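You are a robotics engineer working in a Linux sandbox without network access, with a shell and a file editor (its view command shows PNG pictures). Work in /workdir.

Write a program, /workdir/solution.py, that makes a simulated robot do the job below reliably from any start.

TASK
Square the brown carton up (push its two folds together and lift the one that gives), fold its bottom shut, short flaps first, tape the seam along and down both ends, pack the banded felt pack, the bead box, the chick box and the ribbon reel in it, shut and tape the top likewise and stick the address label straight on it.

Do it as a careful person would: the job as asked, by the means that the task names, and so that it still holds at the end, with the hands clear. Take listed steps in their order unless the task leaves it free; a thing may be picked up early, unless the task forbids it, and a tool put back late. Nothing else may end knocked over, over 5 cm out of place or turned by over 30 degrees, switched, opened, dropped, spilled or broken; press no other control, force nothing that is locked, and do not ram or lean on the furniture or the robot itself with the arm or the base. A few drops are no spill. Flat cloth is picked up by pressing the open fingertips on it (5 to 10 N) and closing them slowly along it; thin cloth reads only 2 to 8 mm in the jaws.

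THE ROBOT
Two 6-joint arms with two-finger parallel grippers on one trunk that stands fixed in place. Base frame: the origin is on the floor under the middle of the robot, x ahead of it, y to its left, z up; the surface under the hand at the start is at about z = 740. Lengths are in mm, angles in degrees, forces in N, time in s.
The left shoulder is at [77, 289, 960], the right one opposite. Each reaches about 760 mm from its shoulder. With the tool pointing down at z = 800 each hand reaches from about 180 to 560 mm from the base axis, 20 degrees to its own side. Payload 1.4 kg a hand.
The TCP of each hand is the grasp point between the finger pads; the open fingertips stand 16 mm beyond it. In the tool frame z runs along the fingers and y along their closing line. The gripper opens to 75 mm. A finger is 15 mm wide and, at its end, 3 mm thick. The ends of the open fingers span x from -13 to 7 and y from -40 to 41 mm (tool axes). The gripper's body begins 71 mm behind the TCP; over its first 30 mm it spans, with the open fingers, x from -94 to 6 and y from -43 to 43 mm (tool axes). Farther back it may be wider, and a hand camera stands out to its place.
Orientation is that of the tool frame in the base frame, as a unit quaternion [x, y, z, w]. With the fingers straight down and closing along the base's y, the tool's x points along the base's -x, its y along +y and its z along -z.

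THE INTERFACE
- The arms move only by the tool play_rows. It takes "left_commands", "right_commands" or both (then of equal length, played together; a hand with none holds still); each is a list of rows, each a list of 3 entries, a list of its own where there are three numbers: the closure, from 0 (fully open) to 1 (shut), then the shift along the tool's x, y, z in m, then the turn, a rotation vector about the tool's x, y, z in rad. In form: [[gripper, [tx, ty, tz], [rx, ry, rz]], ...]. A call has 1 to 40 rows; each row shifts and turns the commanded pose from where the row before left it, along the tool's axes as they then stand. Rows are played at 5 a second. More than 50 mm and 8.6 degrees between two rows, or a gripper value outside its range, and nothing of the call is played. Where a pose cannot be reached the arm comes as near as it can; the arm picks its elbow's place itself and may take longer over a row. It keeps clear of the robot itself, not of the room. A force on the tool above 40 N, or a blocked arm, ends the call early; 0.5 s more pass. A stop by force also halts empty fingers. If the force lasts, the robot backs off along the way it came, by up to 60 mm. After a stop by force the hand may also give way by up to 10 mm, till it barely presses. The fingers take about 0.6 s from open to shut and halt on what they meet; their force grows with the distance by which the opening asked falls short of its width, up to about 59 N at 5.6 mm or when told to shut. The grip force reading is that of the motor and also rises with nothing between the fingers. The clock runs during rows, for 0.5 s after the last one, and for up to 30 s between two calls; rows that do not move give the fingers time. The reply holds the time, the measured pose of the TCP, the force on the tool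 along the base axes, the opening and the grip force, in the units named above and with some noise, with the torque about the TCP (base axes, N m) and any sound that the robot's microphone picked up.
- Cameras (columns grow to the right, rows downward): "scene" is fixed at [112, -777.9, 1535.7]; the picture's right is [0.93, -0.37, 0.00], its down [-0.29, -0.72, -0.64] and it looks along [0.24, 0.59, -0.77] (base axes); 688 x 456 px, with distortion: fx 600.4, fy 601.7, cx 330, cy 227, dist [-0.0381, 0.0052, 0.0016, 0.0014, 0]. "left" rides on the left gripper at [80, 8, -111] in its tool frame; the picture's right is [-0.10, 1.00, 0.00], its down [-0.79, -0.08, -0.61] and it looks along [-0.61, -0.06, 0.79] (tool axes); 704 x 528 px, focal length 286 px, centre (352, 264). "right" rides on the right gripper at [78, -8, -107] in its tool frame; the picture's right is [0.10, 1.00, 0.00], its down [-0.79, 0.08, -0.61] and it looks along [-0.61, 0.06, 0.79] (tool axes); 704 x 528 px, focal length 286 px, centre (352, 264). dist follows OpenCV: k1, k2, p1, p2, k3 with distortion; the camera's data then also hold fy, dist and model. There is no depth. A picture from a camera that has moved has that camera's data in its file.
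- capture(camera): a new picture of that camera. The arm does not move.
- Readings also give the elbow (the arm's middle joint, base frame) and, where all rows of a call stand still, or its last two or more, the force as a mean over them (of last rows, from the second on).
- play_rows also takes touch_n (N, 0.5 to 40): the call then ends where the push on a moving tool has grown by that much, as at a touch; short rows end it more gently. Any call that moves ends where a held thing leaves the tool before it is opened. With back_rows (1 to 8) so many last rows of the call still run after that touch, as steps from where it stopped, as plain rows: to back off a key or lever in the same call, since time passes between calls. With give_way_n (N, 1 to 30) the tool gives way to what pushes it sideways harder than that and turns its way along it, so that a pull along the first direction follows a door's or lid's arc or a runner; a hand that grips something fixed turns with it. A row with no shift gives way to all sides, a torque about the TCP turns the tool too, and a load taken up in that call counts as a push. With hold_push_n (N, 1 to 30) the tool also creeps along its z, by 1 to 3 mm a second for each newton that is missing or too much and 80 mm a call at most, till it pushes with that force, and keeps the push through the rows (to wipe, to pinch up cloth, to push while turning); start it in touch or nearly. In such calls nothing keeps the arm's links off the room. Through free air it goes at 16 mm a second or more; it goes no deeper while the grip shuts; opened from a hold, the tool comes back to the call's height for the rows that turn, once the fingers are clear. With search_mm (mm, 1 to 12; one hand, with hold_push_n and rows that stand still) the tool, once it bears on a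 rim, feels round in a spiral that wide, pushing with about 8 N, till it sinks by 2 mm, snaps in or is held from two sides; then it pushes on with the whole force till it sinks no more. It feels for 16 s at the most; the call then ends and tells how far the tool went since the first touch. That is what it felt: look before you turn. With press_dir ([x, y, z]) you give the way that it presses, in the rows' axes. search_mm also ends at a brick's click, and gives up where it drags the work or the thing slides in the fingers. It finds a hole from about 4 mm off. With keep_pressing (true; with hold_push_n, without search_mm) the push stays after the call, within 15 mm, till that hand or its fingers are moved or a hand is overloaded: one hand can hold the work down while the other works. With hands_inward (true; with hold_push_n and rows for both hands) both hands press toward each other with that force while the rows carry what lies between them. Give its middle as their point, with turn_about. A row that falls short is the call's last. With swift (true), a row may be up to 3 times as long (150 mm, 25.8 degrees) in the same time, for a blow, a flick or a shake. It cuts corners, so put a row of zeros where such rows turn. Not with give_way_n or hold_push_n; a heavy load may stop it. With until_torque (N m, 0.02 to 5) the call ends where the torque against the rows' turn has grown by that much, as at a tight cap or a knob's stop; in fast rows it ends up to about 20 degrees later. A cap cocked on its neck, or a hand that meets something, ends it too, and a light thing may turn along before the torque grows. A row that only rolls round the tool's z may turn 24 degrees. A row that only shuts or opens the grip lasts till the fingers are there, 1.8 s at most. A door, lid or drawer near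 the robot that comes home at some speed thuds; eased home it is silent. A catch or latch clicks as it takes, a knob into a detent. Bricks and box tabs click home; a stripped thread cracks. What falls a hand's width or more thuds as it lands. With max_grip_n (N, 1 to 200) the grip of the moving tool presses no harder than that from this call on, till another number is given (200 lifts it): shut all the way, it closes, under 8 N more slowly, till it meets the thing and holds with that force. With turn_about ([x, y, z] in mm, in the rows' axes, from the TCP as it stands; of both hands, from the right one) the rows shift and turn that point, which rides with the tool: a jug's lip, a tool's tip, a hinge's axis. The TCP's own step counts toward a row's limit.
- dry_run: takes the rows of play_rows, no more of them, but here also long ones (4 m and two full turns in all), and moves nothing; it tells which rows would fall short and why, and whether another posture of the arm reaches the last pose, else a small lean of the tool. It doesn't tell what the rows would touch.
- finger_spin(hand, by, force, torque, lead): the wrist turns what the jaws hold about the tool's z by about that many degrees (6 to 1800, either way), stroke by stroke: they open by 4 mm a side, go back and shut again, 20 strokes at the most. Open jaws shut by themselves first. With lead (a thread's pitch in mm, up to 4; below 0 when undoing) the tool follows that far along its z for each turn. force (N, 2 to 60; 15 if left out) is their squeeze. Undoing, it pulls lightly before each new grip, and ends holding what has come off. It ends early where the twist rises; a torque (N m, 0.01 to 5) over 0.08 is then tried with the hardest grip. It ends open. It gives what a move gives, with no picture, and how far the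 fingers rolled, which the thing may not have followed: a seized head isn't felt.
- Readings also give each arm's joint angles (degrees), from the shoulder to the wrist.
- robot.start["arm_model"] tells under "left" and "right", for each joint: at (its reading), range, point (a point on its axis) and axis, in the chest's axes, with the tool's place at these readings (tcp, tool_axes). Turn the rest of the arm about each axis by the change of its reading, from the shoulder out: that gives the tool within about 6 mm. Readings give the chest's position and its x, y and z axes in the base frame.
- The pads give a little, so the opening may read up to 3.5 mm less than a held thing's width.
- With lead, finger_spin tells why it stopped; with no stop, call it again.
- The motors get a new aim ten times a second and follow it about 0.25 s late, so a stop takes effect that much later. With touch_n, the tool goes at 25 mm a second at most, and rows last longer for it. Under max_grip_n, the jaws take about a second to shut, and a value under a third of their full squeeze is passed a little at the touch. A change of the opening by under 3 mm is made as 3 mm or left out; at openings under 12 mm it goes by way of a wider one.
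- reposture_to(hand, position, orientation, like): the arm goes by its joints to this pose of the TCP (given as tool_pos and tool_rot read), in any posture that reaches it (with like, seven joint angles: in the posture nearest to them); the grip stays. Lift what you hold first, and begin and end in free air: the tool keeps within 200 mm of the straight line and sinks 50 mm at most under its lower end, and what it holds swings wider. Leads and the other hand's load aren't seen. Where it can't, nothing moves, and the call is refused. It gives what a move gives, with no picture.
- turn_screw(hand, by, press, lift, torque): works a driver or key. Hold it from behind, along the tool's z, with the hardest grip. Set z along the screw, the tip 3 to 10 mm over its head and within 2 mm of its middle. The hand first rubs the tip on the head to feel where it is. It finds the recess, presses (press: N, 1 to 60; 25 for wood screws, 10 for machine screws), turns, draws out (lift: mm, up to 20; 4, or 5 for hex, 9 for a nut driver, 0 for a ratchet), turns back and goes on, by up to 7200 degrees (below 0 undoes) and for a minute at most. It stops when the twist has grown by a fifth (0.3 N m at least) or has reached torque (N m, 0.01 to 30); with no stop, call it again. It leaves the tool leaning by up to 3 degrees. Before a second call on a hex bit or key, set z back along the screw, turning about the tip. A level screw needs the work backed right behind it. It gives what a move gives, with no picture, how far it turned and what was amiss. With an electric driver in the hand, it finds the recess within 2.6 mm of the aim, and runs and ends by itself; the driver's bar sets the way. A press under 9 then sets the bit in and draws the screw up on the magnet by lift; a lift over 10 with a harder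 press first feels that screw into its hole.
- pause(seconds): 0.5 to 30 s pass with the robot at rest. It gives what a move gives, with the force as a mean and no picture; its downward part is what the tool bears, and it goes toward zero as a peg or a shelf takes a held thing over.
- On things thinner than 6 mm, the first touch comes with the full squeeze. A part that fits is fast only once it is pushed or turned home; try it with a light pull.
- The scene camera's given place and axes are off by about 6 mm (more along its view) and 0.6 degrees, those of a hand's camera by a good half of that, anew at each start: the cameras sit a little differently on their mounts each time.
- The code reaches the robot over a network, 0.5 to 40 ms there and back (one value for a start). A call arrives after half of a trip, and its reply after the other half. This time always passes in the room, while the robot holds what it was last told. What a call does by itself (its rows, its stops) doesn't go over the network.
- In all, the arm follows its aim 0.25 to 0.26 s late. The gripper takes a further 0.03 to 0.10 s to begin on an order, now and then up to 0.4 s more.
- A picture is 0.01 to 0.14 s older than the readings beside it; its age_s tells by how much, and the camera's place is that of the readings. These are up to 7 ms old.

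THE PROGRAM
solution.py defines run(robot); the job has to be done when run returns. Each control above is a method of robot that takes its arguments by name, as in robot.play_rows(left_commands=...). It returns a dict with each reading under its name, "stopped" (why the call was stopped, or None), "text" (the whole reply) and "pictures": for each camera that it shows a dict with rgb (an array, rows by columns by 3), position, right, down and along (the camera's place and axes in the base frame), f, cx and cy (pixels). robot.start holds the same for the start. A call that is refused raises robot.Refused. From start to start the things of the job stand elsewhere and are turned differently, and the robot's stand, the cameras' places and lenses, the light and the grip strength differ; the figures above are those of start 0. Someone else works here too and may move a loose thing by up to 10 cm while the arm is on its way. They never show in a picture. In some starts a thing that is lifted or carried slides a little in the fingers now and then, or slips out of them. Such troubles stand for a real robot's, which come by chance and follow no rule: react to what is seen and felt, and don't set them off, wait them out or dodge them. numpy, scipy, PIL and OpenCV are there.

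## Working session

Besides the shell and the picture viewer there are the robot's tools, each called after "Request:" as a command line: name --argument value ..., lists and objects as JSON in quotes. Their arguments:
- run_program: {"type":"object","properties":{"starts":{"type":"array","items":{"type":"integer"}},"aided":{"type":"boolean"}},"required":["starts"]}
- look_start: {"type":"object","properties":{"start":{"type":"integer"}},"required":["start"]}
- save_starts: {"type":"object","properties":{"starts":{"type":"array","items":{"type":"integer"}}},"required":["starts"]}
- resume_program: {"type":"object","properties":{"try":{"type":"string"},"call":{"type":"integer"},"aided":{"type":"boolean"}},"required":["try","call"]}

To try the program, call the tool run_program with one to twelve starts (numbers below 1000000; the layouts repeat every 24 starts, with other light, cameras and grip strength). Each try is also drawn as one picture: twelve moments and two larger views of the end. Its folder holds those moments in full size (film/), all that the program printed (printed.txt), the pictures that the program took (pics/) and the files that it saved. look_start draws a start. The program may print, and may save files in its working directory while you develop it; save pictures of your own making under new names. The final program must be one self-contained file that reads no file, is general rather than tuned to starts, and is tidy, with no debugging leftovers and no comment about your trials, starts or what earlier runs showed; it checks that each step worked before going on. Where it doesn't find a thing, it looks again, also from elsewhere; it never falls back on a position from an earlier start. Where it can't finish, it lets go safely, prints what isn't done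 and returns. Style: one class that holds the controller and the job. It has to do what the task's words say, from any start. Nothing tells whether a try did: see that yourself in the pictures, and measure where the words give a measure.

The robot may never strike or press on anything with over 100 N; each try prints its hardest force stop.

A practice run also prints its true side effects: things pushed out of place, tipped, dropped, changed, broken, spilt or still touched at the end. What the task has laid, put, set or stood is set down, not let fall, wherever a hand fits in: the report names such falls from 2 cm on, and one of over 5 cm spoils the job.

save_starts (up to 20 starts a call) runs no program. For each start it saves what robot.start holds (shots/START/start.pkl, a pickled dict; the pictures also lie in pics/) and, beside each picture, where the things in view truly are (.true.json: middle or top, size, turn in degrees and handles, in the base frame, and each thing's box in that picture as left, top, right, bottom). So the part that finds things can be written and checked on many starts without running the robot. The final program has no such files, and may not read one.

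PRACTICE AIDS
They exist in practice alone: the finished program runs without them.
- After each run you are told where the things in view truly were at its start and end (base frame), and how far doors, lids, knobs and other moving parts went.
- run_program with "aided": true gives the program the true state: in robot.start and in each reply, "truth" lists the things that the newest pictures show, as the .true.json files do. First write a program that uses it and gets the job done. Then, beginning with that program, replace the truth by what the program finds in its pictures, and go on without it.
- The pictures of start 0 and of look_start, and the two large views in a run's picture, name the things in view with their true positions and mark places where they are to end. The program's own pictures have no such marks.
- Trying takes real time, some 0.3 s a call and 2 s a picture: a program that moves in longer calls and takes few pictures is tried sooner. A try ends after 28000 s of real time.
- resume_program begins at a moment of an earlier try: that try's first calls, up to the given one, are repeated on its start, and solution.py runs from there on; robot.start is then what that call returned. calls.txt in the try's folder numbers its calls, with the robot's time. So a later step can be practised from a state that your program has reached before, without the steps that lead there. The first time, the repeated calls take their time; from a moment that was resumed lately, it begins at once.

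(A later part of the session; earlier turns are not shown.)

```bash
cd /workdir; cat dev.py x3.py; cat fk.sh lg.sh last.sh; cat /tmp/m1.py
```

```text
"dev layer: truth, logging, resume"
import sys,os,glob,pickle,builtins,time,traceback
exec(compile(''.join(open(f).read() for f in sorted(glob.glob('/workdir/src/*.py'))),'/workdir/core.py','exec'))
open('/workdir/core.py','w').write(''.join(open(f).read() for f in sorted(glob.glob('/workdir/src/*.py'))))
A=vec
INRUN='/runs/' in os.getcwd(); _log=open('log.txt','w') if INRUN else sys.stdout
def print(*a,**k): builtins.print(*a,**k,file=_log,flush=True)
def f0(v): return '['+' '.join('%.0f'%x for x in np.ravel(v))+']'
def f1(v): return '['+' '.join('%.1f'%x for x in np.ravel(v))+']'
def f2(v): return '['+' '.join('%.2f'%x for x in np.ravel(v))+']'
CAL0={'left':(A(-0.52,0.84,-0.10,0.68,0.69,1.11),A(-2.13,-2.05,5.12),A(-0.30,-0.34,6.84,0.12,-0.18,-0.04)),'right':(A(0.65,0.14,0.44,-0.97,2.31,0.85),A(3.71,2.62,-2.31),A(11.12,1.28,-12.51,-0.02,-0.42,-0.07))}
CAL1={'left':(A(-1.39,0.88,0,-1.26,-0.17,-0.90),A(-13.17,-8.39,0.87),A(-3.61,-3.27,-2.15,-0.24,0.17,0.02)),'right':(A(-0.08,-0.75,0.52,-5.53,0.48,0.76),A(-21.67,1.47,-0.17),A(-4.33,0.26,6.04,-0.08,-0.05,0.06))}
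def load_state(run,call):
    return pickle.load(open(glob.glob('/workdir/runs/%03d_*/state/%d.pk'%(run,call))[0],'rb'))
class Any:
    def __init__(s,v): s.v=v
    def __repr__(s): return "any"
    __array_ufunc__=None
    __lt__=__gt__=__le__=__ge__=lambda a,b:True
class Mock:
    "kinematic stand-in for the robot"
    class Refused(Exception): pass
    def __init__(s,start): s.start=start; s.r=dict(start); s.P=None
    def play_rows(s,**kw):
        r={k:v for k,v in s.r.items() if 'reach' not in k}; r['stopped']=None; r['heard']='rip snap'
        for h in SIDE:
            for i,(g,t,w) in enumerate(kw.get(h+'_commands',[])):
                assert np.linalg.norm(t)<=.05 and np.linalg.norm(w)<=.1501,(t,w)
                p,R=s.P[h]; p=p+R@A(*t)*1000; R=R@Rotation.from_rotvec(w).as_matrix(); q=inverse(h,p,R)
                if (q<LOWEST-A(0,0,17,0,0,0)).any() or (q>HIGHEST).any(): r[h+' hand out of reach']=(i,f0(p),f0(q)); break
                s.P[h]=(p,R); r[h+'_joint angles']=list(np.insert(q,2,0)); r[h+'_grip_width']=75*(1-g); r[h+'_tool_pos']=p; r[h+'_tool_rot']=Rotation.from_matrix(R).as_quat()
        r['t']+=.5+.2*max(len(kw.get(h+'_commands',[])) for h in SIDE); s.r=r; return r
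    def pause(s,seconds): return s.r
    def capture(s,camera): return dict(s.r,pictures={camera:pickle.load(open('/workdir/shots/1/start.pkl','rb'))['pictures'][camera]})
class Dev(Packer):
    def __init__(s,robot,cal=None,at=None):
        "at=(run,call): resume"
        if robot is None:
            if isinstance(at,tuple): st=load_state(*at); robot=Mock(st['reading'])
            else:
                import json; r=pickle.load(open('/workdir/shots/%d/start.pkl'%(at if at is not None else 1),'rb')); r['truth']=[t for j in glob.glob('/workdir/shots/%d/pics/*.true.json'%(at if at is not None else 1)) for t in json.load(open(j))['things']]; robot=Mock(r)
        super().__init__(robot); s.T={}; s.calls=0; s.mem={}; s.verbose=True
        if isinstance(at,tuple):
            try: s.__dict__.update(load_state(*at))
            except IndexError:
                print('no state'); s.calls=at[1]
                for h in SIDE: s.opening[h]=s.reading[h+'_grip_width']
            s.reading=robot.start
        for h,c in (cal or {}).items(): s.error[h]=s.calibration[h]=np.concatenate(c) if len(c)==3 else c
        if isinstance(robot,Mock): robot.P={h:forward(h,s.aim[h])[:2] for h in SIDE}
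        s.heed(); s.dirty=False
    def heed(s):
        t=s.reading.get('truth') or []; s.T.update({x['name']:x for x in t}); s.fresh={x['name'] for x in t}
    def save(s):
        if INRUN and s.dirty:
            os.makedirs('state',exist_ok=True); d={k:v for k,v in s.__dict__.items() if k not in('robot','verbose','watch') and not callable(v)}; d['reading']={k:v for k,v in s.reading.items() if k!='pictures'}
            if 'after' in d: d['aim']={**d['aim'],**d.pop('after')}
            pickle.dump(d,open('state/%d.pk'%s.calls,'wb')); s.dirty=False
    def call(s,name,**kw):
        r=super().call(name,**kw); s.calls+=1; s.heed(); s.dirty=True
        extra={k:v for k,v in r.items() if not k.startswith(('left_','right_','chest','left joints','right joints','stopped')) and k not in('t','taken','text','truth','pictures','arm_model') and v!='rip snap'}
        if extra.get('heard')=='rip': extra.pop('heard')
        if r.get('stopped') or extra: print('  !!',s.calls,(r.get('stopped') or '')[:200],extra)
        if name!='play_rows': s.save()
        return r
    def play(s,*a,**k):
        ok=super().play(*a,**k); s.save(); return ok
    def jaws(s,*a,**k):
        w=super().jaws(*a,**k); s.save(); return Any(w) if isinstance(s.robot,Mock) else w
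    watch=False
    def follow(s,W,knots,*a,**k):
        knots=list(knots)
        for ks in([[n] for n in knots] if s.watch==2 else [knots]):
            super().follow(W,ks,*a,**k)
            if s.watch: print('k%d'%ks[-1],*[f0(s.pose(h,None,TIP)[0]-s.pose(h,W[h]['q'][ks[-1]],TIP)[0])+f0(s.push(h,TIP)) for h in SIDE if h in W],end=' '); s.show()
    def say(s,*a): print('%3d %5.1f'%(s.calls,s.reading['t']),*a)
    def snap(s,cam,name=None):
        pic=s.call('capture',camera=cam)['pictures'][cam]; s.save()
        if name and INRUN: cv2.imwrite(name+'.png',pic['rgb'][...,::-1]); pickle.dump(dict(pic=pic,q={h:s.angles(h) for h in SIDE},truth=s.reading.get('truth')),open(name+'.pkl','wb'))
        return pic
    def flaps(s):
        return ' '.join('%s:%.0f'%(''.join(w[0] for w in n.split()[2:]),t['now']) for n,t in sorted(s.T.items()) if n in s.fresh and 'now' in t and abs(t['now'])>0.6 and 'back wall' not in n and 'left wall' not in n)
    def true_box(s):
        T=s.T; th=[T[k]['now'] for k in('brown carton left wall','brown carton right wall') if k in s.fresh]; th=th[0] if th else 90
        ct,st=cos(th),sin(th); M=[];W=[]
        wall={'front':A(-75*ct,75*st+1.75,0),'back':A(75*ct,-75*st-1.75,0),'left':A(-110-1.75*st,-1.75*ct,0),'right':A(110+1.75*st,1.75*ct,0)}
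        for k,p in wall.items():
            nm='brown carton' if k=='front' else 'brown carton %s wall'%k
            if nm in s.fresh: M.append(p); W.append(T[nm]['centre'])
            for end,sg in(('top',1),('bottom',-1)):
                nm='brown carton %s %s flap'%(k,end)
                if nm in s.fresh: M.append(p+Z*sg*(48 if k in('front','back') else 44.9)); W.append(T[nm]['pivot'])
        if len(M)<3: return np.zeros(3),np.eye(3)
        M,W=np.array(M),np.array(W,float); R=Rotation.align_vectors(W-W.mean(0),M-M.mean(0))[0].as_matrix()
        return W.mean(0)-R@M.mean(0),R
    def true_skew(s):
        c,B=s.true_box(); U=upright(c,B)[1]; th=[s.T[k]['now'] for k in('brown carton left wall','brown carton right wall') if k in s.fresh]; th=th[0] if th else 90
        d=U.T@B@A(-cos(th),sin(th),0); return arctan(d[0]*np.sign(d[1]),abs(d[1]))
    def show(s,name=None,cam='scene'):
        if name is not None: s.snap(cam,name)
        c,B=s.true_box(); s.say('BOX',f0(c),'az%.0f'%(arctan(B[1,0],B[0,0])%180),'' if abs(B[2,2])>.9995 else 'x'+f2(B[:,0])+'z'+f2(B[:,2]),s.flaps()); return c,B
    def true_flat(s):
        t=s.T['brown carton']; return A(*t['centre'][:2],740),turn(Z,t['yaw'])
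    def true_gun(s):
        t=s.T['red tape gun']; G=turn(Z,t['yaw']); return A(*t['centre'])+G@A(141.5,-49.5,0),G
    def roll(s,lane,along,height,tilt,*a,**k):
        if isinstance(s.robot,Mock): lane['force']=0*Z; lane['shift']=0*Z
        super().roll(lane,along,height,tilt,*a,**k)
        if s.watch:
            c,B=upright(*s.true_box()); B=B*A(-1,-1,1); p,R=s.pose('right',None,s.gun_in_hand[0]); G=R@s.gun_in_hand[1]; Gb=B.T@G
            slip=f0(G.T@(A(*s.T['red tape gun']['centre'])-p)-A(-141.5,49.5,0)) if 'red tape gun' in s.fresh else '?'
            s.say('%4d %3d %3d'%(along,height,tilt),'at',f0(B.T@(p-c)),'tau%.0f'%arctan(Gb[0,0],-Gb[2,0]),'F',f1(lane['force']),'sh',f0(lane['shift']),'slip',slip,'box',f0(B.T@(c-lane['box'][0])),'%.0f'%(arctan(B[1,0],B[0,0])),s.flaps(),'gap%.0f'%s.arms_gap('left',s.angles('left'),s.angles('right')))
    def view(s,hand):
        v=super().view(hand); s.save()
        if INRUN: pickle.dump(dict(pic=s.reading['pictures'][hand],hand=hand,q=s.angles(hand),truth=s.reading.get('truth')),open('v%03d.pkl'%s.calls,'wb')) if s.keep else 0
        return v
    keep=True
    def survey(s,V):
        s.verbose=False; r=super().survey(V); s.verbose=True
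        s.say('survey',' '.join('%s %.2f %s;'%(n.split()[0],r[n],f0(p)) for n,p in s.places.items()))
        k=int(os.getcwd().split('start')[1])%24
        if min(r.values())>.5 and not truth_places(k): pickle.dump((s.calibration,dict(s.places),s.inland),open('/workdir/st/lay%d.pk'%k,'wb'))
        return r
    def stow(s,name,grip):
        super().stow(name,grip)
        if not isinstance(s.robot,Mock): s.view('right'); s.show(); s.goods()
    def best_fit(s,views,model,shifts,*a):
        r=super().best_fit(views,model,shifts,*a)
        if s.verbose: s.say('   fit',model['colour'],len(views),'x%d'%len(shifts),'%.2f'%r[0],f0(r[1]),'d',f0((r[1]-model['guess'])[:3]))
        return r
    def glance(s,name,hands): return True if isinstance(s.robot,Mock) else super().glance(name,hands)
    def locate(s,name):
        if isinstance(s.robot,Mock): s.overview(s.corners(name).mean(0)); return
        super().locate(name)
        if name=='carton' and s.T: s.show(); s.say('   skew %.0f'%s.true_skew())
    def goods(s):
        c,B=upright(*s.true_box())
        s.say(*['%s %s %.0f%s;'%(n.split()[-2],f0(B.T@(A(*t['centre'])-c)+Z*(c[2]-740)),t['yaw']-arctan(B[1,0],B[0,0]),'' if n in s.fresh else '(old)') for n,t in s.T.items() if n.replace('banded ','') in GOODS])
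    def true_things(s):
        for n,t in s.T.items():
            if 'size' in t and 'centre' in t and 'carton' not in n and 'label' not in n and 'gun' not in n: s.blocks[n.replace('banded ','')]=(A(*t['centre']),turn(Z,t['yaw']),A(*t['size'])/2)
        if 'address label' in s.T:
            t=s.T['address label']; R=turn(Z,t['yaw']); s.blocks['feeder']=(A(*t['centre'][:2],778)+R@A(0,15,0),R,A(60,72,40))
def guarded(f):
    def run(robot):
        try: f(robot)
        except Exception as e: print('FAIL',repr(e),[(f.name,f.lineno) for f in traceback.extract_tb(e.__traceback__)][3:])
    return run

def truth_places(k):
    "places of a layout from the survey fits or the true files"
    import json
    f=glob.glob('/workdir/st/lay%d.pk'%k)
    if f: return pickle.load(open(f[0],'rb'))
    f=glob.glob('/workdir/runs/08[34]_start%d/fit.pk'%k)
    if f: E,R,_,inl=pickle.load(open(f[0],'rb')); return E,R,inl
class Blind(Dev):
    "mock with known places"
    def __init__(s,k): super().__init__(None,None,at=k%24); s.k=k; s.verbose=False
    def survey(s,V):
        E,R,s.inland=truth_places(s.k); s.calibration=dict(E); s.error=dict(E)
        for n,p in R.items(): s.note(n,p)
        return {}
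def go(g,first=0,last=99):
    for i,f in list(enumerate(g.steps()))[first:last]:
        t=time.process_time(); f(); g.dirty=True; g.save(); g.say('== step',i,f.__name__,'cpu %.0f'%(time.process_time()-t))
from dev import *
def rep(g,W):
    for h,w in W.items():
        R=g.pose(h,w['q'])[1]; print('  ',h,'cost %.1f'%w['cost'],'margin %.0f'%margin(w['aims']).min(),'z',f2(R[0,:,2]),f2(R[-1,:,2]),'x',f2(R[0,:,0]),f2(R[-1,:,0]),'steps',f0(angle_between(R[1:],R[:-1])))
def errs(g,W,k): return ' '.join(f0(g.pose(h,None,TIP)[0]-g.pose(h,W[h]['q'][k],TIP)[0])+f1(g.push(h,TIP)) for h in W)
def stand(x,y,az,z=864): return A(x,y,z),frame(Z,-heading(az))
def carry(g,start,goal,roll,ends,fine=True):
    t=time.time(); W=g.plan_carry(start,goal,roll,ends); rep(g,W); print('plan %.1f s'%(time.time()-t))
    g.arrive(W,g.surroundings()+[whole_carton(start,ends)]); n=len(W['left']['q'])
    for ks in ([[1,2]]+[[k] for k in range(3,n-2)]+[[n-2,n-1]] if fine else [list(range(1,n))]):
        g.follow(W,ks,mm=10,deg=3.5); c,B=g.true_box(); print(*[f0(B.T@(g.pose(h,None,TIP)[0]-c)) for h in SIDE],errs(g,W,ks[-1]),end=''); g.show()
def why(g,hand,knots,point,opening,beside=None,touching=False,rigid=False):
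    "which knots have no pose, and the best margins"
    able=True
    for i,k in enumerate(knots):
        q=g.solve(hand,k['place'],k['axes'],point).reshape(-1,6); room=np.minimum(margin(q),margin(g.loaded(hand,q,k.get('force',0*Z),point))); room=np.where(np.isfinite(k.get('dislike',0)+room),room,-99)
        ok=room>1.5; gap=np.full(len(q),-99.); ag=gap.copy()
        if ok.any():
            gap[ok]=g.clearance(hand,q[ok],k['blocks'],opening,touching)
            if beside is not None: ag[ok]=g.arms_gap(hand,q[ok],beside['q'][i] if isinstance(beside,dict) else beside,opening)
        fin=(gap>0)&((ag>ARMS_APART) if beside is not None else True); able=able&fin if rigid else fin
        print('   knot',i,'reach',ok.sum(),'free',(gap>0).sum(),'apart',fin.sum(),'rigid',able.sum(),'margin %.0f gap %.0f arms %.0f'%(room.max(),gap.max(),ag[gap>0].max() if (gap>0).any() else -99),f0(q[room.argmax()]))
def explain(g):
    "make plan print why it fails"
    old=g.plan
    def plan(hand,knots,point,opening,beside=None,rigid=False,touching=False):
        w=old(hand,knots,point,opening,beside,rigid,touching)
        if w is None: print(' no way',hand); why(g,hand,knots,point,opening,beside,touching,rigid)
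        return w
    g.plan=plan
def fold(g,box,names,steps,others,mock=False,fine=True,watch=30,w=30,along={},back=True):
    "steps: (deg, r, force, rise)"
    K={h:[hook_knot(box,names[h],d,r,f,g.surroundings()+open_carton(box,others),w,along.get(h,0),up) for d,r,f,up in steps] for h in names}
    t=time.time(); W=g.plan_both('fold',{h:dict(knots=K[h],point=TIP,opening=w,touching=True) for h in SIDE}) if len(names)==2 else {h:g.plan_one(h,'fold',K[h],TIP,w,touching=True) for h in names}
    W={h:W[h] for h in SIDE if h in W}; rep(g,W); print('plan %.1f s'%(time.time()-t))
    g.arrive(W,g.surroundings()+open_carton(box,{**{n:0 for n in FLAPS},**others})); n=len(steps)
    for ks in ([[k] for k in range(1,n)] if fine else [list(range(1,n))]):
        g.follow(W,ks); k=ks[-1]; print(steps[k][0],errs(g,W,k),end=''); c,B=g.show()
        if not mock and (np.linalg.norm(c-box[0])>watch or abs(B[:,0]@box[1][:,1])>.25): return False
    return True
SHORT={'left':'left','right':'right'}; LONG={'left':'far','right':'near'}
def press(g,box,names,steps,others,mock=False,watch=30,w=0):
    "steps: (deg, r, force)"
    K={h:[fold_knot(box,names[h],d,r,f,g.surroundings()+open_carton(box,{**others,**{n:max(d,0) for n in names.values()}})) for d,r,f in steps] for h in names}
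    t=time.time(); W=g.plan_both('fold',{h:dict(knots=K[h],point=TIP,opening=w,touching=True) for h in SIDE})
    W={h:W[h] for h in SIDE if h in W}; rep(g,W); print('plan %.1f s'%(time.time()-t))
    g.arrive(W,g.surroundings()+open_carton(box,{**{n:0 for n in FLAPS},**others})); n=len(steps)
    for k in g.track(W,range(1,n)):
        print(steps[k][0],errs(g,W,k),end=''); c,B=g.show()
        if not mock and (np.linalg.norm(c-box[0])>watch or abs(B[:,0]@box[1][:,1])>.25): return None
    return W
def look(g,hand,target,dist=260,name=None,dirs=None,blocks=None):
    cam=A(80,0,-111); view=apply(ATTITUDES,unit(A(-.12,0,1)))
    w=g.plan_one(hand,'look',[dict(place=target-dist*view,axes=ATTITUDES,blocks=blocks or g.surroundings(),dislike=0 if dirs is None else 30*(1-view@unit(dirs)))],cam,g.opening[hand])
    g.travel({hand:w['q'][0]},blocks=blocks); return g.snap(hand,name)
def cross(b): return upright(b[0],b[1][:,[1,0,2]])
def lie(g,name=None,crosswise=False):
    "truth of a lying carton in lying() axes"
    c,B=g.show(name); z=B[:,2]*np.sign(B[0,2]); y=B[:,0 if crosswise else 1]; y=-y*np.sign(y[2]); return c,np.column_stack([np.cross(y,z),y,z])
def loud(g):
    old=g.arrive
    def arrive(W,*a):
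        if all('cost' in w for w in W.values()): rep(g,W)
        old(W,*a)
    g.arrive=arrive
#!/bin/bash
cd /tmp && python3 -c "
import runpy; runpy.run_path('/workdir/solution.py')['run'](None)" 2>&1 | tail -n ${1:-25}
#!/bin/bash
# lg.sh RUN N : last N lines of each log, tracebacks shortened
for d in /workdir/runs/$1_start${3:-*}; do echo "--- $(basename $d)"; grep -v '^ *[~^]*$' $d/log.txt | grep -v '^    [a-z]' | grep -v '^  File\|^ "/' | cut -c1-230 | tail -n ${2:-12}; done
#!/bin/bash
ls -d /workdir/runs/*_* | sort | tail -1
import sys; sys.path.insert(0,'/workdir')
from x3 import *
import dev
for k in map(int,sys.argv[1:]):
    g=Blind(k); L=[]; g.say=lambda *a:L.append(a); acts=[]
    def wrap(n,info):
        f=getattr(g,n)
        def w(*a): 
            r=f(*a); acts.append(info(*a)); return r
        setattr(g,n,w)
    wrap('move_thing',lambda n,p:n.split()[0]+f0(g.places[n])); wrap('note',lambda n,p:'flat'+f0(p) if n=='flat carton' else '')
    t=time.time()
    try: go(g); r='OK'
    except Exception as e: r='FAIL after step %s: %s %s'%(L[-1][1] if L else None,e,[f.name for f in traceback.extract_tb(e.__traceback__)][2:7])
    print(k,r,'W',g.work,' '.join(a for a in acts if a),'t %.0f cpu %.0f'%(g.reading['t'],time.time()-t))
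```

```bash
cd /workdir; cat src/25_gun.py src/27_goods.py src/28_sight.py
```

```text
# The tape gun, in axes that start at its roller: x to its nose, y to the side of its roll, z up as it lies.
ROLLER, GUN_HEIGHT, GUN_WEIGHT = 12.0, 29.0, 3.3
ROLL, GUN_MASS = vec(-102, 58, 0), vec(-120, 60, -10)
GUN_BALLS = np.array([(0, 0, z, ROLLER) for z in (-14, 0, 14)]
                     + [(ROLL[0] + 39 * cos(a), ROLL[1] + 39 * sin(a), z, 14) for a in range(0, 360, 30) for z in (-12, 12)]
                     + [(x, 32, 0, 16) for x in (-175, -210, -245, -280)]
                     + [(x, y, -26, 3) for x, y in ((-25, 0), (-55, 3), (-90, 5), (-125, 12), (-160, 15), (-25, 25), (-160, 70))])
TAPING_GRIP = vec(-178, 32, -7), frame(vec(sin(15), 0, -cos(15)), X)
TURNING_GRIP = vec(-235, 32, -2), frame(vec(sin(10), 0, -cos(10)), -X)


def gun_blocks(gun):
    origin, axes = gun
    return {"gun roll": (origin + axes @ ROLL, axes, vec(55, 53, GUN_HEIGHT)),
            "gun nose": (origin + axes @ vec(-72, 22, 0), axes, vec(86, 36, GUN_HEIGHT)),
            "gun handle": (origin + axes @ vec(-228, 32, 0), axes, vec(68, 10, 16))}


def lying_gun(place):
    return vec(*place[:2], TABLE + GUN_HEIGHT), turn(Z, place[2])


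def rolling(tilt):
    """The axes of the gun as it rolls along x; at no tilt its nose points down."""
    nose, side = vec(sin(tilt), 0, -cos(tilt)), vec(-cos(tilt), 0, -sin(tilt))
    return np.column_stack([nose, side, np.cross(nose, side)])


def hold_knot(box, height, force, blocks):
    """A knot at which the open fingertips press both long flaps down."""
    centre, axes = box
    tilt, side, swivel = combinations(range(-50, 51, 10), (1, -1), (-20, 0, 20))
    tool = turn(Z, swivel) @ frame(times(sin(tilt), axes[:, 0]) - times(cos(tilt), Z), times(side, axes[:, 0]))
    return dict(place=centre + times(HALF_HEIGHT + CARD / 2 + height + 7.5 * np.abs(tool[:, 2, 0]), Z), axes=tool,
                force=-force * Z, blocks=blocks, dislike=(tilt / 40) ** 2 + (swivel / 20) ** 2)


# The goods: half their sizes, and for each its side of the carton, how far out it lies and what it lies on.
GOODS = {"felt pack": vec(55.5, 26.5, 13), "bead box": vec(35, 22.5, 14), "chick box": vec(42.5, 20, 17.5),
         "ribbon reel": vec(27, 27, 12)}
STOWAGE = {"felt pack": (1, 31, None), "bead box": (1, 35, "felt pack"), "chick box": (-1, 37, None),
           "ribbon reel": (-1, 33, "chick box")}
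FLOOR, MOST_LEAN, STORE = 7.0, 52, vec(370, 130)
DOWN = frame(-Z, X)


def filled(half):
    """Balls (x, y, z, radius) that fill a flat block."""
    reach = half[:2] - half[2]
    x, y = combinations(np.linspace(-reach[0], reach[0], 4), (-reach[1], reach[1]))
    return np.column_stack([x, y, 0 * x, 0 * x + half[2]])


def spins(half):
    """The turns after which a thing lies as before."""
    return np.arange(0, 360, 15 if half[0] == half[1] else 180)


# What the things look like: hue and saturation from and to, and the most brightness beside the table's.
COLOURS = {"carton": (22, 40, 0.27, 0.8, 2), "gun": (-10, 12, 0.42, 1, 2), "feeder": (200, 225, 0.09, 0.32, 0.62),
           "felt pack": (312, 348, 0.2, 0.6, 2), "bead box": (205, 222, 0.4, 1, 2), "chick box": (40, 60, 0.5, 1, 2),
           "ribbon reel": (115, 160, 0.3, 1, 2)}
FEEDER, LABEL, LABEL_PLACE = vec(59.5, 54.2, 35.6), vec(38, 57, 0.1), vec(0, -30, 75)
# The panels of the flat carton: middle, slope, half length and half width.
FLAT = ((0, 0, 1.9, 0, 112, 48), (0, 0, 1.9, 0, 106.5, 124.4), (-36, 0, 7.9, 2, 76, 45), (-35, 0, 7.9, 2, 71.3, 121.2),
        (151, 0, 10.6, 0, 111, 48), (150, 0, 10.6, 0, 106.7, 124.4), (186, 0, 4.4, 2, 76, 45), (185, 0, 4.4, 2, 71.3, 121.2))
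OPEN_TIPS = np.array([(5.5, -39.1, 15), (5.5, 39.1, 15)], float)
TURNS = {"flat carton": range(-180, 0, 10), "gun": range(-56, 57, 8), "feeder": range(-130, -49, 10), "ribbon reel": (0,),
         **dict.fromkeys(("felt pack", "bead box", "chick box"), range(0, 180, 15))}
FAIR_MATCH, GOOD_MATCH = 0.5, 0.8
SHIFTS = [70 * heading(deg) for deg in range(0, 360, 60)] + [25 * Z, -25 * Z]
GATES = (24, 16, 10, 6, 4, 2.5, 1.5, 1.5)
CAMERA, SIGHT = vec(80, 0, -111), unit(vec(-0.3, 0, 1))
MAP_STEP = 4.0
MAP = np.stack(np.meshgrid(np.arange(60, 760, MAP_STEP), np.arange(-740, 460, MAP_STEP), TABLE, indexing="ij"), -1)[:, :, 0]

# How far the errors of an arm (joints, base, camera's place, camera's turn) may lie from none, and from the calibrated ones.
UNKNOWN = vec(0.6, 0.6, 0.7, 3, 2, 2.5, 12, 4, 5, 4, 3, 5, 0.3, 0.3, 0.3)
SLACK = np.repeat([0.3, 2, 0.01, 0.01], [6, 3, 3, 3])

# Joint angles from which the hands look over the table, and which together show the errors of the joints.
SURVEY = {"left": ((22, 0, 108, 78, 87, 22), (1, 25, 78, 76, 78, 1), (14, 35, 72, 52, 90, 14), (29, 15, 125, 11, 40, 106),
                   (37, 49, 42, 75, 38, -12), (64, 52, 45, 68, 112, -41), (52, 32, 96, 6, 107, -71),
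                   (22, 12, 121, 30, 37, -97), (58, -20, 156, -11, 102, -46)),
          "right": ((0, -4, 112, 79, 90, 0), (-32, 37, 64, 78, 82, -33), (-31, 19, 101, 67, 43, -85),
                    (7, -29, 165, -7, 106, -88), (66, 26, 109, 77, 138, -83), (31, 34, 64, 78, 83, 31),
                    (64, -5, 123, 42, 126, 89), (-22, 34, 97, 63, 44, 80), (-17, -76, 139, 64, 86, -39))}


def placed(blocks, centre, axes):
    return [(centre + axes @ middle, axes @ own, half) for middle, own, half in blocks]


def disc(centre, radius, half_height):
    return [(centre, turn(Z, deg), vec(1.017 * radius * cos(15), 1.017 * radius * sin(15), half_height)) for deg in range(0, 180, 30)]


def panels(skew, upper, lower):
    """Blocks for the walls and flaps of a carton, about its middle; the flaps' angles come in the order of FLAPS."""
    across, blocks = heading(90 - skew), []
    for (axis, sign), up, down in zip(FLAPS.values(), upper, lower):
        out = sign * (np.cross(across, Z), Y)[axis]
        middle = sign * (HALF_LENGTH * X, HALF_WIDTH * across)[axis] + out * CARD / 2
        half, height = ((HALF_WIDTH, SHORT_CREASE), (HALF_LENGTH, HALF_HEIGHT))[axis]
        blocks.append((middle, frame(Z, out), vec(CARD / 2, half, height)))
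        for end, deg in ((1, up), (-1, down)):
            way = end * cos(deg) * Z - sin(deg) * out
            blocks.append((middle + end * height * Z + way * FLAP / 2, frame(way, cos(deg) * out + end * sin(deg) * Z),
                           vec(CARD / 2, half - 3.3, FLAP / 2)))
    return blocks


def looks(name):
    """Blocks for the coloured parts of a thing that keeps its shape, about the point on the table that tells its place."""
    if name == "gun":
        return disc(ROLL + (GUN_HEIGHT + 23.5) * Z, 36.8, 3) + [(vec(-227.3, 31, GUN_HEIGHT), np.eye(3), vec(65.3, 10, 15.6))]
    if name == "flat carton":
        return [(vec(*middle), turn(Y, -slope), vec(half_length, half_width, 1.9)) for *middle, slope, half_length, half_width in FLAT]
    if name == "felt pack":
        return [(vec(37.5 * side, 0, 24.2), np.eye(3), vec(17.5, 26.1, 2)) for side in (1, -1)]
    half = GOODS.get(name, FEEDER)
    return disc(half[2] * Z, half[0] - 2, half[2] + 0.6) if half[0] == half[1] else [(half[2] * Z, np.eye(3), half)]


def on_table(place):
    """The pose that belongs to x, y and a turn."""
    return vec(*place[:2], TABLE), turn(Z, place[2])


def rigid_model(name, place, spread=(30, 30, 20)):
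    """What fit needs to know of a thing that keeps its shape."""
    blocks = looks(name)
    return dict(colour=name.replace("flat ", ""), shape=lambda p: placed(blocks, *on_table(p)), guess=vec(*place), spread=vec(*spread))


def footprint(block):
    """A level block drawn out up and down without end."""
    centre, axes, half = block
    return centre, axes, np.where(np.abs(axes[2]) > 0.9, 2000, half)


def spots(block):
    """Points spread over a level block."""
    centre, axes, half = block
    x, y = combinations(np.linspace(-1, 1, 7), np.linspace(-1, 1, 5))
    return centre + times(x * half[0], axes[:, 0]) + times(y * half[1], axes[:, 1])


def patch(place, first, last, half_width):
    """A piece of the table and all above it, from first to last along the heading of a place."""
    origin, axes = on_table(place)
    return origin + axes[:, 0] * (first + last) / 2, axes, vec((last - first) / 2, half_width, 2000)


def between(start, goal, share, pivot=HALF_WIDTH * X):
    """The place of a thing on its way to another, as it turns about a point of its own: the flat carton's middle."""
    first, last = (place[:2] + (turn(Z, place[2]) @ pivot)[:2] for place in (start, goal))
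    azimuth = start[2] + share * (goal[2] - start[2])
    return vec(*first + share * (last - first) - (turn(Z, azimuth) @ pivot)[:2], azimuth)


def bulk(name, place):
    """The blocks that the arms have to keep clear of, for a thing at a place."""
    origin, axes = on_table(place)
    if name == "gun":
        return gun_blocks(lying_gun(place))
    if name == "feeder":
        return {name: (origin + FEEDER[2] * Z, axes, FEEDER), "feeder label": (origin + axes @ LABEL_PLACE, axes, LABEL)}
    if name == "flat carton":
        return {"carton": (origin + axes @ vec(HALF_WIDTH, 0, 6), axes, vec(186, 124, 6))}
    return {name: (origin + GOODS[name][2] * Z, axes, GOODS[name])}


def carton_model(box, angles):
    """What fit needs to know of the opened carton; its angles are its skew and those of its upper and lower flaps."""
    centre, axes = box
    loose = np.r_[1 if min(angles[1:5]) > 85 or min(angles[5:]) > 85 else 10, np.where(angles[1:] > 85, 0.01, 5 + angles[1:] / 4)]
    return dict(colour="carton", guess=np.r_[centre[:2], 0, angles], spread=np.r_[25, 25, 12, loose],
                shape=lambda p: placed(panels(p[3], p[4:8], p[8:]), vec(*p[:2], centre[2]), turn(Z, p[2]) @ axes))


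def ray_gaps(origins, directions, blocks):
    """The angle (rad) by which each ray misses the blocks; it is negative for a ray that hits."""
    middle, axes, half = (np.array(part) for part in zip(*blocks))
    start = origins @ axes - middle[:, None] @ axes
    way, half = directions @ axes, half[:, None]
    one, two = [1, 2, 0], [2, 0, 1]
    beyond = np.abs(np.cross(start, way)) - half[..., one] * np.abs(way[..., two]) - half[..., two] * np.abs(way[..., one])
    return ((beyond / np.sqrt(1.0001 - way ** 2)).max(-1) / np.maximum(-(start * way).sum(-1), 80)).min(0)


class View:
    """A picture of a hand's camera, with the joint readings at which it was taken."""

    def __init__(self, hand, q, picture, white):
        self.hand, self.q, self.focal, self.middle = hand, q, picture["f"], vec(picture["cx"], picture["cy"]) - 0.5
        position, tool = forward(hand, q)[:2]
        self.mount = tool.T @ (picture["position"] - position), tool.T @ frame(picture["along"], picture["right"])
        self.edges = {}
        self.rgb = np.float32(picture["rgb"] / white)
        self.hue, self.saturation, self.value = cv2.split(cv2.cvtColor(cv2.GaussianBlur(self.rgb, (0, 0), 1.1), cv2.COLOR_RGB2HSV))

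    def camera(self, error):
        """The camera's true place and axes, given the errors of the joints, of the arm's base and of the mount."""
        position, tool = forward(self.hand, self.q + offsets(self.q, error))[:2]
        twist = Rotation.from_rotvec(error[12:], degrees=True).as_matrix()
        return position + error[6:9] + tool @ (self.mount[0] + error[9:12]), tool @ twist @ self.mount[1]

    def pixels(self, points, error):
        origin, axes = self.camera(error)
        local = (points - origin) @ axes
        return self.middle + self.focal * local[..., :2] / np.maximum(local[..., 2:], 1)

    def mask(self, colour):
        first, last, pale, strong, bright = COLOURS[colour]
        mask = ((self.hue - first) % 360 < last - first) & (pale < self.saturation) & (self.saturation < strong)
        return cv2.morphologyEx(np.uint8(mask & (0.07 < self.value) & (self.value < bright)), cv2.MORPH_OPEN, np.ones((3, 3)))

    def patches(self, colour):
        """The mask of a colour, with printed fields and other gaps filled in."""
        mask = self.mask(colour)
        for contour in cv2.findContours(cv2.morphologyEx(mask, cv2.MORPH_CLOSE, np.ones((5, 5))), cv2.RETR_EXTERNAL, cv2.CHAIN_APPROX_SIMPLE)[0]:
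            cv2.fillConvexPoly(mask, cv2.convexHull(contour), 1)
        return mask

    def hidden(self):
        """Where the picture shows the robot's dark parts."""
        return np.uint8((self.value < 0.52) & (self.saturation < 0.14))

    @staticmethod
    def sample(image, pixels):
        pixels = np.float32(pixels)
        return cv2.remap(np.float32(image), pixels[..., 0], pixels[..., 1], cv2.INTER_LINEAR, borderValue=(np.nan,) * 3)

    def rays(self, pixels):
        return unit(np.column_stack([(pixels - self.middle) / self.focal, np.ones(len(pixels))]))

    def outline(self, colour):
        if colour not in self.edges:
            self.edges[colour] = self.trace(colour)
        return self.edges[colour]

    def trace(self, colour):
        """Rays, in the camera's axes, to the edge of what has a colour where nothing dark lies beyond, and just outside it."""
        contours = [c[:, 0] for c in cv2.findContours(self.mask(colour), cv2.RETR_EXTERNAL, cv2.CHAIN_APPROX_NONE)[0] if len(c) > 24]
        if not contours:
            return np.zeros((2, 0, 3))
        points = np.vstack([c[::3] for c in contours])
        tangent = np.vstack([(np.roll(c, -3, 0) - np.roll(c, 3, 0))[::3] for c in contours]) + 1e-6
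        out = unit(tangent[:, ::-1] * vec(-1, 1))
        across = points[:, None] + out[:, None] * np.arange(-3, 4.1, 0.5)[:, None]
        colours = self.sample(self.rgb, across)
        step = colours[:, :2].mean(1) - colours[:, -2:].mean(1)
        inside = ((colours - colours[:, -2:].mean(1, keepdims=True)) * step[:, None]).sum(-1) / ((step ** 2).sum(-1)[:, None] + 1e-6)
        points = points + out * (np.clip(inside, 0, 1).sum(1, keepdims=True) / 2 - 2.85)
        good = (self.sample(self.value, across)[:, -1] > 0.5) & (np.linalg.norm(step, axis=1) > 0.15)
        return np.array([self.rays(points[good]), self.rays(points[good] + out[good])])


def fingertip_hint(views):
    """A function that tells how far the open fingertips, as one hand's views show them, lie from where its errors put them."""
    view, found = views[0], []
    position, tool = forward(view.hand, view.q + offsets(view.q, np.zeros(15)))[:2]
    image = np.percentile([other.value + other.saturation for other in views], 75, axis=0)
    for tip in OPEN_TIPS:
        end, shaft = view.pixels(position + np.array([tip, tip - vec(2, -np.sign(tip[1]), 10)]) @ tool.T, np.zeros(15))
        pixels = end + np.stack(np.meshgrid(*[np.arange(-24, 24, 0.25)] * 2), -1)
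        window = view.sample(image, pixels)
        parts = cv2.connectedComponents(np.uint8(window < np.percentile(window, (4, 70)).mean()))[1]
        finger = pixels[parts == np.bincount(parts[-1])[1:].argmax() + 1]
        reach = finger @ unit(end - shaft)
        found.append(finger[reach > reach.max() - 2].mean(0))

    def hint(errors):
        mount = np.r_[np.zeros(9), errors[view.hand][9:]]
        return (view.pixels(position + OPEN_TIPS @ tool.T, mount) - found).ravel() / 0.8

    return hint
```

```bash
cd /workdir; cat src/30_control.py
```

```text
class Packer:
    """The controller of both arms, and the job."""

    def __init__(self, robot):
        self.robot = robot
        self.reading = robot.start
        self.random = np.random.default_rng(0)
        self.calibration = {hand: np.zeros(15) for hand in SIDE}
        self.error = dict(self.calibration)
        self.white, self.places = {}, {}
        self.box = self.bends = self.inland = self.work = self.gun_home = None
        self.aim = {hand: self.angles(hand) for hand in SIDE}
        self.sag = {hand: np.zeros(6) for hand in SIDE}
        self.opening = {hand: STROKE for hand in SIDE}
        self.holding = {hand: False for hand in SIDE}
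        self.load = {hand: np.zeros((0, 4)) for hand in SIDE}
        self.gun_in_hand = None
        self.blocks = {"table": (vec(500, 0, TABLE - 100), np.eye(3), vec(900, 1200, 100)),
                       "beam": (vec(50, 0, 820), np.eye(3), vec(115, 495, 55)), "mast": (vec(-20, 0, 1200), np.eye(3), vec(45, 45, 340))}

    # ------------------------------------------------------------------ kinematics

    def angles(self, hand):
        """The arm's joint angles as they read now."""
        axes = Rotation.from_quat(self.reading[hand + "_tool_rot"]).as_matrix()
        fine = inverse(hand, np.array(self.reading[hand + "_tool_pos"], float), axes)
        coarse = np.delete(np.array(self.reading[hand + "_joint angles"], float), 2)
        return fine if np.abs(fine - coarse).max() < 1 else coarse

    def pose(self, hand, q=None, point=(0, 0, 0)):
        """Where a point of the tool truly is, and the tool's axes, at these joint readings or now."""
        q = self.angles(hand) if q is None else q
        position, axes = forward(hand, q + offsets(q, self.error[hand]))[:2]
        return position + self.error[hand][6:9] + apply(axes, point), axes

    def solve(self, hand, place, axes, point=(0, 0, 0)):
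        """Joint readings that bring a point of the tool to a place."""
        position = place - apply(axes, point) - self.error[hand][6:9]
        q = inverse(hand, position, np.broadcast_to(axes, position.shape + (3,)))
        return q - offsets(q - self.error[hand][:6], self.error[hand])

    def jacobian(self, hand, q, point):
        """The point's motion (m) for a radian of each joint, one joint a row."""
        position, axes, (shoulder, elbow, wrist, neck), link = forward(hand, q + offsets(q, self.error[hand]))
        place, side, across = position + apply(axes, point), SIDE[hand], link[..., 1]
        joints = ((-side * Z, vec(60, 300 * side, 0)), (across, shoulder), (across, elbow), (across, wrist),
                  (-side * link[..., 0], neck), (-side * axes[..., 2], neck))
        return np.stack([np.cross(axis, place - origin) for axis, origin in joints], -2) / 1000

    def loaded(self, hand, q, force, point):
        """The aim at which the soft arm stands at q while the point pushes with the force."""
        return q + np.degrees(apply(self.jacobian(hand, q, point), force) / STIFFNESS)

    def push(self, hand, point):
        """The force with which a point of the tool pushes, from how far the joints have given way."""
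        q = self.angles(hand)
        weight = 1 / vec(6, 6, 6, 1, 1, 1)
        torque = STIFFNESS * np.radians(self.aim[hand] - self.sag[hand] - q)
        return np.linalg.lstsq(weight[:, None] * self.jacobian(hand, q, point), weight * torque, rcond=None)[0]

    # ------------------------------------------------------------------ planning

    def balls(self, hand, q, opening=None):
        """Centres and radii of the balls that fill the hand, its load and the arm."""
        position, axes, (shoulder, elbow, wrist, neck), link = forward(hand, q + offsets(q, self.error[hand]))
        local = np.vstack([hand_balls(self.opening[hand] if opening is None else opening), self.load[hand]])
        arm = [neck + link @ vec(-63, 0, 0), neck + link @ vec(-55, 0, -45), wrist]
        arm += [wrist + (elbow - wrist) * share for share in (0.2, 0.4, 0.6, 0.8, 1)]
        arm += [elbow + (shoulder - elbow) * share for share in (0.25, 0.5)]
        centres = np.concatenate([position[..., None, :] + local[:, :3] @ np.swapaxes(axes, -1, -2),
                                  np.stack(arm, -2)], -2)
        return centres + self.error[hand][6:9], np.r_[local[:, 3], 36, 32, 42, [38] * 5, 40, 40]

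    def clearance(self, hand, q, blocks, opening=None, touching=False):
        """The least gap to the blocks and to the own upper arm; if the fingertips touch, a smaller gap counts as much near them."""
        centres, radii = self.balls(hand, q, opening)
        gaps = block_gaps(centres, blocks) - radii
        if touching:
            behind = 16 - hand_balls(0)[:, 2]
            fingers = gaps[..., :len(behind)]
            fingers[...] = np.where(behind < 5, 25, fingers * np.maximum(50 / behind, 1))
        elbow, middle = centres[..., -3:-2, :], centres[..., -1:, :]
        upper_arm = elbow + (middle - elbow) * vec(0.8, 1.2, 1.6, 2, 2)[:, None] - times((0, 0, 0, 0, 55), Z)
        return np.minimum(gaps.min(-1), ball_gaps((centres[..., :-8, :], radii[:-8]), (upper_arm, np.full(5, 55))))

    def arms_gap(self, hand, q, other_q, opening=None, other_opening=None):
        return ball_gaps(self.balls(hand, q, opening), self.balls(OTHER[hand], other_q, other_opening))

    def surroundings(self, *without):
        return [block for name, block in self.blocks.items() if not name.startswith(without)]

    def forget(self, *names):
        self.blocks = {name: block for name, block in self.blocks.items() if not name.startswith(names)}

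    def plan(self, hand, knots, point, opening, beside=None, rigid=False, touching=False):
        """The best way through knots, each of which offers many poses for a point of the tool.

        A knot is a dict of place, axes, blocks and, if need be, force and dislike. A rigid way takes the same one
        of the poses at every knot. The other arm stands at beside, or goes through it knot by knot.
        """
        found = []
        for knot in knots:
            q = self.solve(hand, knot["place"], knot["axes"], point).reshape(-1, 6)
            room = np.minimum(margin(q), margin(self.loaded(hand, q, knot.get("force", 0 * Z), point)))
            found.append((q, np.where(room > 1.5, np.maximum(14 - room, 0) ** 2 / 25 + knot.get("dislike", 0), np.inf)))
        able = np.isfinite(sum(cost for _, cost in found)) if rigid else True
        total, trail = None, []
        for number, (knot, (q, cost)) in enumerate(zip(knots, found)):
            index = np.flatnonzero(able & np.isfinite(cost))
            gap = self.clearance(hand, q[index], knot["blocks"], opening, touching)
            index, cost = index[gap > 0], (cost[index] + np.maximum(22 - gap, 0) ** 3 / 700)[gap > 0]
            if beside is not None:
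                other = beside["q"][number] if isinstance(beside, dict) else beside
                gap = self.arms_gap(hand, q[index], other, opening, beside["opening"] if isinstance(beside, dict) else None)
                index, cost = index[gap > ARMS_APART], (cost + np.maximum(55 - gap, 0) ** 2 / 150)[gap > ARMS_APART]
            if not len(index):
                return None
            before = np.zeros(len(index), int)
            if total is not None:
                last, last_q = trail[-1][:2]
                a, b = q[index], last_q
                step = ((a * a).sum(1)[:, None] + (b * b).sum(1) - 2 * a @ b.T) / 300
                step = np.where(index[:, None] == last, step, np.inf if rigid else step + step ** 2 / 8 + 0.3) + total
                before, cost = step.argmin(1), cost + step.min(1)
            total = cost
            trail.append((index, q[index], before))
            if rigid:
                able = np.isin(np.arange(len(q)), index)
        choice, indices, way = total.argmin(), [], []
        for index, q, before in trail[::-1]:
            indices, way, choice = [index[choice]] + indices, [q[choice]] + way, before[choice]
        force = np.array([knot.get("force", 0 * Z) for knot in knots])
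        return dict(q=np.array(way), aims=self.loaded(hand, np.array(way), force, point), index=indices[0],
                    cost=total.min(), opening=opening)

    def plan_one(self, hand, what, knots, point, opening, **manner):
        way = self.plan(hand, knots, point, opening, self.angles(OTHER[hand]), **manner)
        if way is None:
            raise Trouble(f"the {hand} hand finds no way to {what}")
        return way

    def plan_both(self, what, tasks):
        """Ways for both hands that keep clear of each other; a task holds the arguments of plan."""
        pairs = []
        for hand in SIDE:
            first = self.plan(hand, **tasks[hand])
            second = first and self.plan(OTHER[hand], beside=first, **tasks[OTHER[hand]])
            if second:
                pairs.append({hand: first, OTHER[hand]: second})
        if not pairs:
            raise Trouble(f"the hands find no way to {what}")
        return min(pairs, key=lambda pair: sum(way["cost"] for way in pair.values()))

    def route(self, hand, goal, other_q, blocks, opening):
        """Knots of a way through free air from where the arm is to the goal, or None."""

        def gaps(q):
            return np.minimum(self.clearance(hand, q, blocks, opening), self.arms_gap(hand, q, other_q, opening) - ARMS_APART + 15)

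        def way_out(q):
            position, axes = self.pose(hand, q)
            ends = self.solve(hand, position + 55 * np.vstack([-axes[:, 2], Z, unit(self.random.normal(size=(60, 3)))]), axes)
            room = np.minimum(gaps(q + (ends - q) * vec(0.15, 0.3, 0.5, 1)[:, None, None]), 40).sum(0)
            return ends[np.argmax(np.where(margin(ends) > min(3, margin(q)), room, -np.inf))] if gaps(q) < 28 else q

        def rate(vias):
            knots = np.concatenate([np.broadcast_to(first, (len(vias), 1, 6)), vias, np.broadcast_to(last, (len(vias), 1, 6))], 1)
            legs = np.diff(knots, axis=1)
            gap = gaps(knots[:, :-1, None] + legs[:, :, None] * np.linspace(0, 1, 10, endpoint=False)[:, None])
            length = np.linalg.norm(legs * vec(2, 2, 1.5, 1, 1, 0.7), axis=-1)
            crowding = (np.maximum(35 - gap, 0) ** 2).mean(2) * (length + 3) / 150
            return (length + crowding).sum(1) + 30 * np.maximum(least + 8 - gap.min((1, 2)), 0)

        start = self.angles(hand)
        if gaps(blend([start, goal], np.linspace(0, 1, 60))).min() > min(28, gaps(np.array([start, goal])).min() - 1):
            return np.array([goal])
        first, last = way_out(start), way_out(goal)
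        least = min(10, gaps(np.array([first, last])).min() - 8)
        for attempt in range(6):
            vias = blend([first, last], vec(0.25, 0.5, 0.75))
            for spread in (22 + 8 * attempt, 20, 14, 14, 9, 9, 6, 6, 4):
                noise = self.random.normal(size=(32, 3, 6)) * 0.6 + self.random.normal(size=(32, 1, 6)) * 0.8
                noise *= self.random.random((32, 3, 1)) * (self.random.random((32, 1, 6)) < 0.7)
                trials = np.clip(np.vstack([[vias], vias + spread * noise]), LOWEST + 5, HIGHEST - 5)
                vias = trials[rate(trials).argmin()]
            knots = np.vstack([first, vias, last])
            if gaps(blend(knots, np.linspace(0, 4, 150))).min() > least:
                return np.vstack([knots, goal])
        return None

    # ------------------------------------------------------------------ moving

    def call(self, name, **arguments):
        reply = getattr(self.robot, name)(**arguments)
        self.reading = {**self.reading, "heard": None, **reply}
        return reply

    def play(self, ways, openings=None, mm=10.0, deg=3.0, **manner):
        """Take the arms' aims through knots, knot by knot together; tells whether they got through."""
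        for hand in ways:
            self.opening[hand] = (openings or {}).get(hand, self.opening[hand])
        knots = {hand: np.vstack([self.aim[hand], way]) for hand, way in ways.items()}
        count = max(len(way) for way in knots.values()) - 1
        fine = np.linspace(0, count, 24 * count + 1)
        effort = np.full(len(fine) - 1, 1e-4)
        for hand, way in knots.items():
            q = blend(way, fine * (len(way) - 1) / count)
            position, axes = forward(hand, q)[:2]
            effort = np.max([effort, np.linalg.norm(np.diff(position, axis=0), axis=1) / mm,
                             angle_between(axes[1:], axes[:-1]) / deg, np.abs(np.diff(q, axis=0)).max(1) / 10], 0)
        effort = np.r_[0, np.cumsum(effort)]
        steps = np.interp(np.linspace(0, effort[-1], int(np.ceil(effort[-1])) + 1), effort, fine)
        first = 0
        while first < len(steps) - 1:
            commands, ends = {}, {}
            for hand, way in knots.items():
                q = np.vstack([self.aim[hand], blend(way, steps[first + 1:first + 41] * (len(way) - 1) / count)])
                commands[hand + "_commands"], ends[hand] = self.rows(hand, q), q[-1]
            reading = self.call("play_rows", **commands, **manner)
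            if not reading["stopped"] and not any("out of reach" in key for key in reading):
                self.aim.update(ends)
                first += 40
                continue
            self.aim.update({hand: self.angles(hand) for hand in ways})
            if "left the tool" not in (reading["stopped"] or "") or any(self.holding[hand] for hand in ways):
                return False
            first += int(re.search(r"row (\d+)", reading["stopped"]).group(1)) - 1
        return True

    def rows(self, hand, q):
        """Rows of play_rows that lead through these joint angles."""
        position, axes = forward(hand, q)[:2]
        back = np.swapaxes(axes[:-1], 1, 2)
        shifts = apply(back, np.diff(position, axis=0)) / 1000
        turns = Rotation.from_matrix(back @ axes[1:]).as_rotvec()
        closure = float(1 - self.opening[hand] / STROKE)
        return [[closure, s.tolist(), t.tolist()] for s, t in zip(shifts, turns)]

    def jaws(self, hand, opening, **manner):
        """Open or shut the jaws and tell how wide they stand."""
        self.opening[hand] = opening
        row = [float(1 - opening / STROKE), [0, 0, 0], [0, 0, 0]]
        return self.call("play_rows", **{hand + "_commands": [row] * 2}, **manner)[hand + "_grip_width"]

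    def travel(self, goals, openings=None, blocks=None, mm=40.0, deg=7.5):
        """Take one arm or both through free air to new joint angles."""
        blocks = blocks or self.surroundings()
        openings = {hand: (openings or {}).get(hand, self.opening[hand]) for hand in goals}
        widest = {hand: max(openings[hand], self.opening[hand]) for hand in goals}
        for order in (list(goals), list(goals)[::-1])[:len(goals)]:
            places, ways = {hand: self.angles(hand) for hand in SIDE}, {}
            for hand in order:
                ways[hand] = self.route(hand, goals[hand], places[OTHER[hand]], blocks, widest[hand])
                places[hand] = goals[hand]
            if all(way is not None for way in ways.values()):
                break
        else:
            raise Trouble("there is no free way for the arms")
        moves = [{hand: way} for hand, way in ways.items()]
        if len(ways) == 2:
            both = [blend(np.vstack([self.aim[hand], ways[hand]]), np.linspace(0, len(ways[hand]), 40)) for hand in SIDE]
            if self.arms_gap("left", *both, widest["left"], widest["right"]).min() > ARMS_APART:
                moves = [ways]
        for move in moves:
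            if not self.play(move, openings, mm, deg):
                raise Trouble("an arm was stopped on its way")

    def park(self, *hands):
        goals = {hand: PARKED for hand in hands if np.abs(self.aim[hand] - PARKED).max() > 2}
        if goals:
            self.travel(goals)

    def arrive(self, ways, blocks=None):
        """Travel to the first knots of planned ways and learn how far the arms sag there."""
        self.travel({hand: way["q"][0] + self.sag[hand] for hand, way in ways.items()},
                    {hand: way["opening"] for hand, way in ways.items()}, blocks)
        for hand in ways:
            self.sag[hand] += 0.7 * (self.aim[hand] - self.angles(hand) - self.sag[hand])

    def best_hand(self, planner):
        """The cheaper of the two hands' ways."""
        ways = {hand: planner(hand) for hand in SIDE}
        hand = min(SIDE, key=lambda hand: ways[hand]["cost"] if ways[hand] else np.inf)
        return {hand: ways[hand]}

    def begin(self, name, planner):
        ways = planner()
        if not all(ways.values()):
            raise Trouble(f"the hands find no way to the {name}")
        self.park(*[hand for hand in SIDE if hand not in ways and not self.holding[hand]])
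        self.arrive(ways)
        return ways

    def approach(self, name, planner):
        """Go to the start of ways to a thing and look at it from there; tells the ways for where it is then."""
        ways = self.begin(name, planner)
        for _ in range(4):
            before = self.corners(name)
            if not self.glance(name, ways):
                self.locate(name)
            elif name == "carton":
                return ways
            ways = self.begin(name, planner)
            if np.linalg.norm(self.corners(name) - before, axis=1).max() < 15:
                return ways
        raise Trouble(f"the {name} doesn't stay put")

    def settle(self, hand, q, mm=12.0, deg=4.0):
        """Go to joint angles and make up once for how far the arm falls short of them."""
        for _ in range(2):
            self.play({hand: [q + self.sag[hand]]}, mm=mm, deg=deg)
            self.sag[hand] = self.sag[hand] + 0.8 * (q - self.angles(hand))

    def follow(self, ways, knots, mm=8.0, deg=3.0, trim=None, opening=None):
        """Go through some knots of planned ways, with their forces."""
        aims = {hand: np.clip(way["aims"][list(knots)] + self.sag[hand] + (trim or {}).get(hand, 0), LOWEST + 0.3, HIGHEST - 0.3)
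                for hand, way in ways.items()}
        if not self.play(aims, None if opening is None else dict.fromkeys(ways, opening), mm, deg):
            raise Trouble("an arm was stopped at its work")

    def track(self, ways, knots, trim=None, gain=0.8, most=14.0, **manner):
        """Follow planned ways knot by knot, making up for forces that differ from the planned ones."""
        trim = trim or {hand: np.zeros(6) for hand in ways}
        for number in knots:
            self.follow(ways, [number], trim=trim, **manner)
            for hand, way in ways.items():
                if np.linalg.norm(self.push(hand, TIP)) < most:
                    trim[hand] = trim[hand] + gain * (way["q"][number] - self.angles(hand))
        return trim
```

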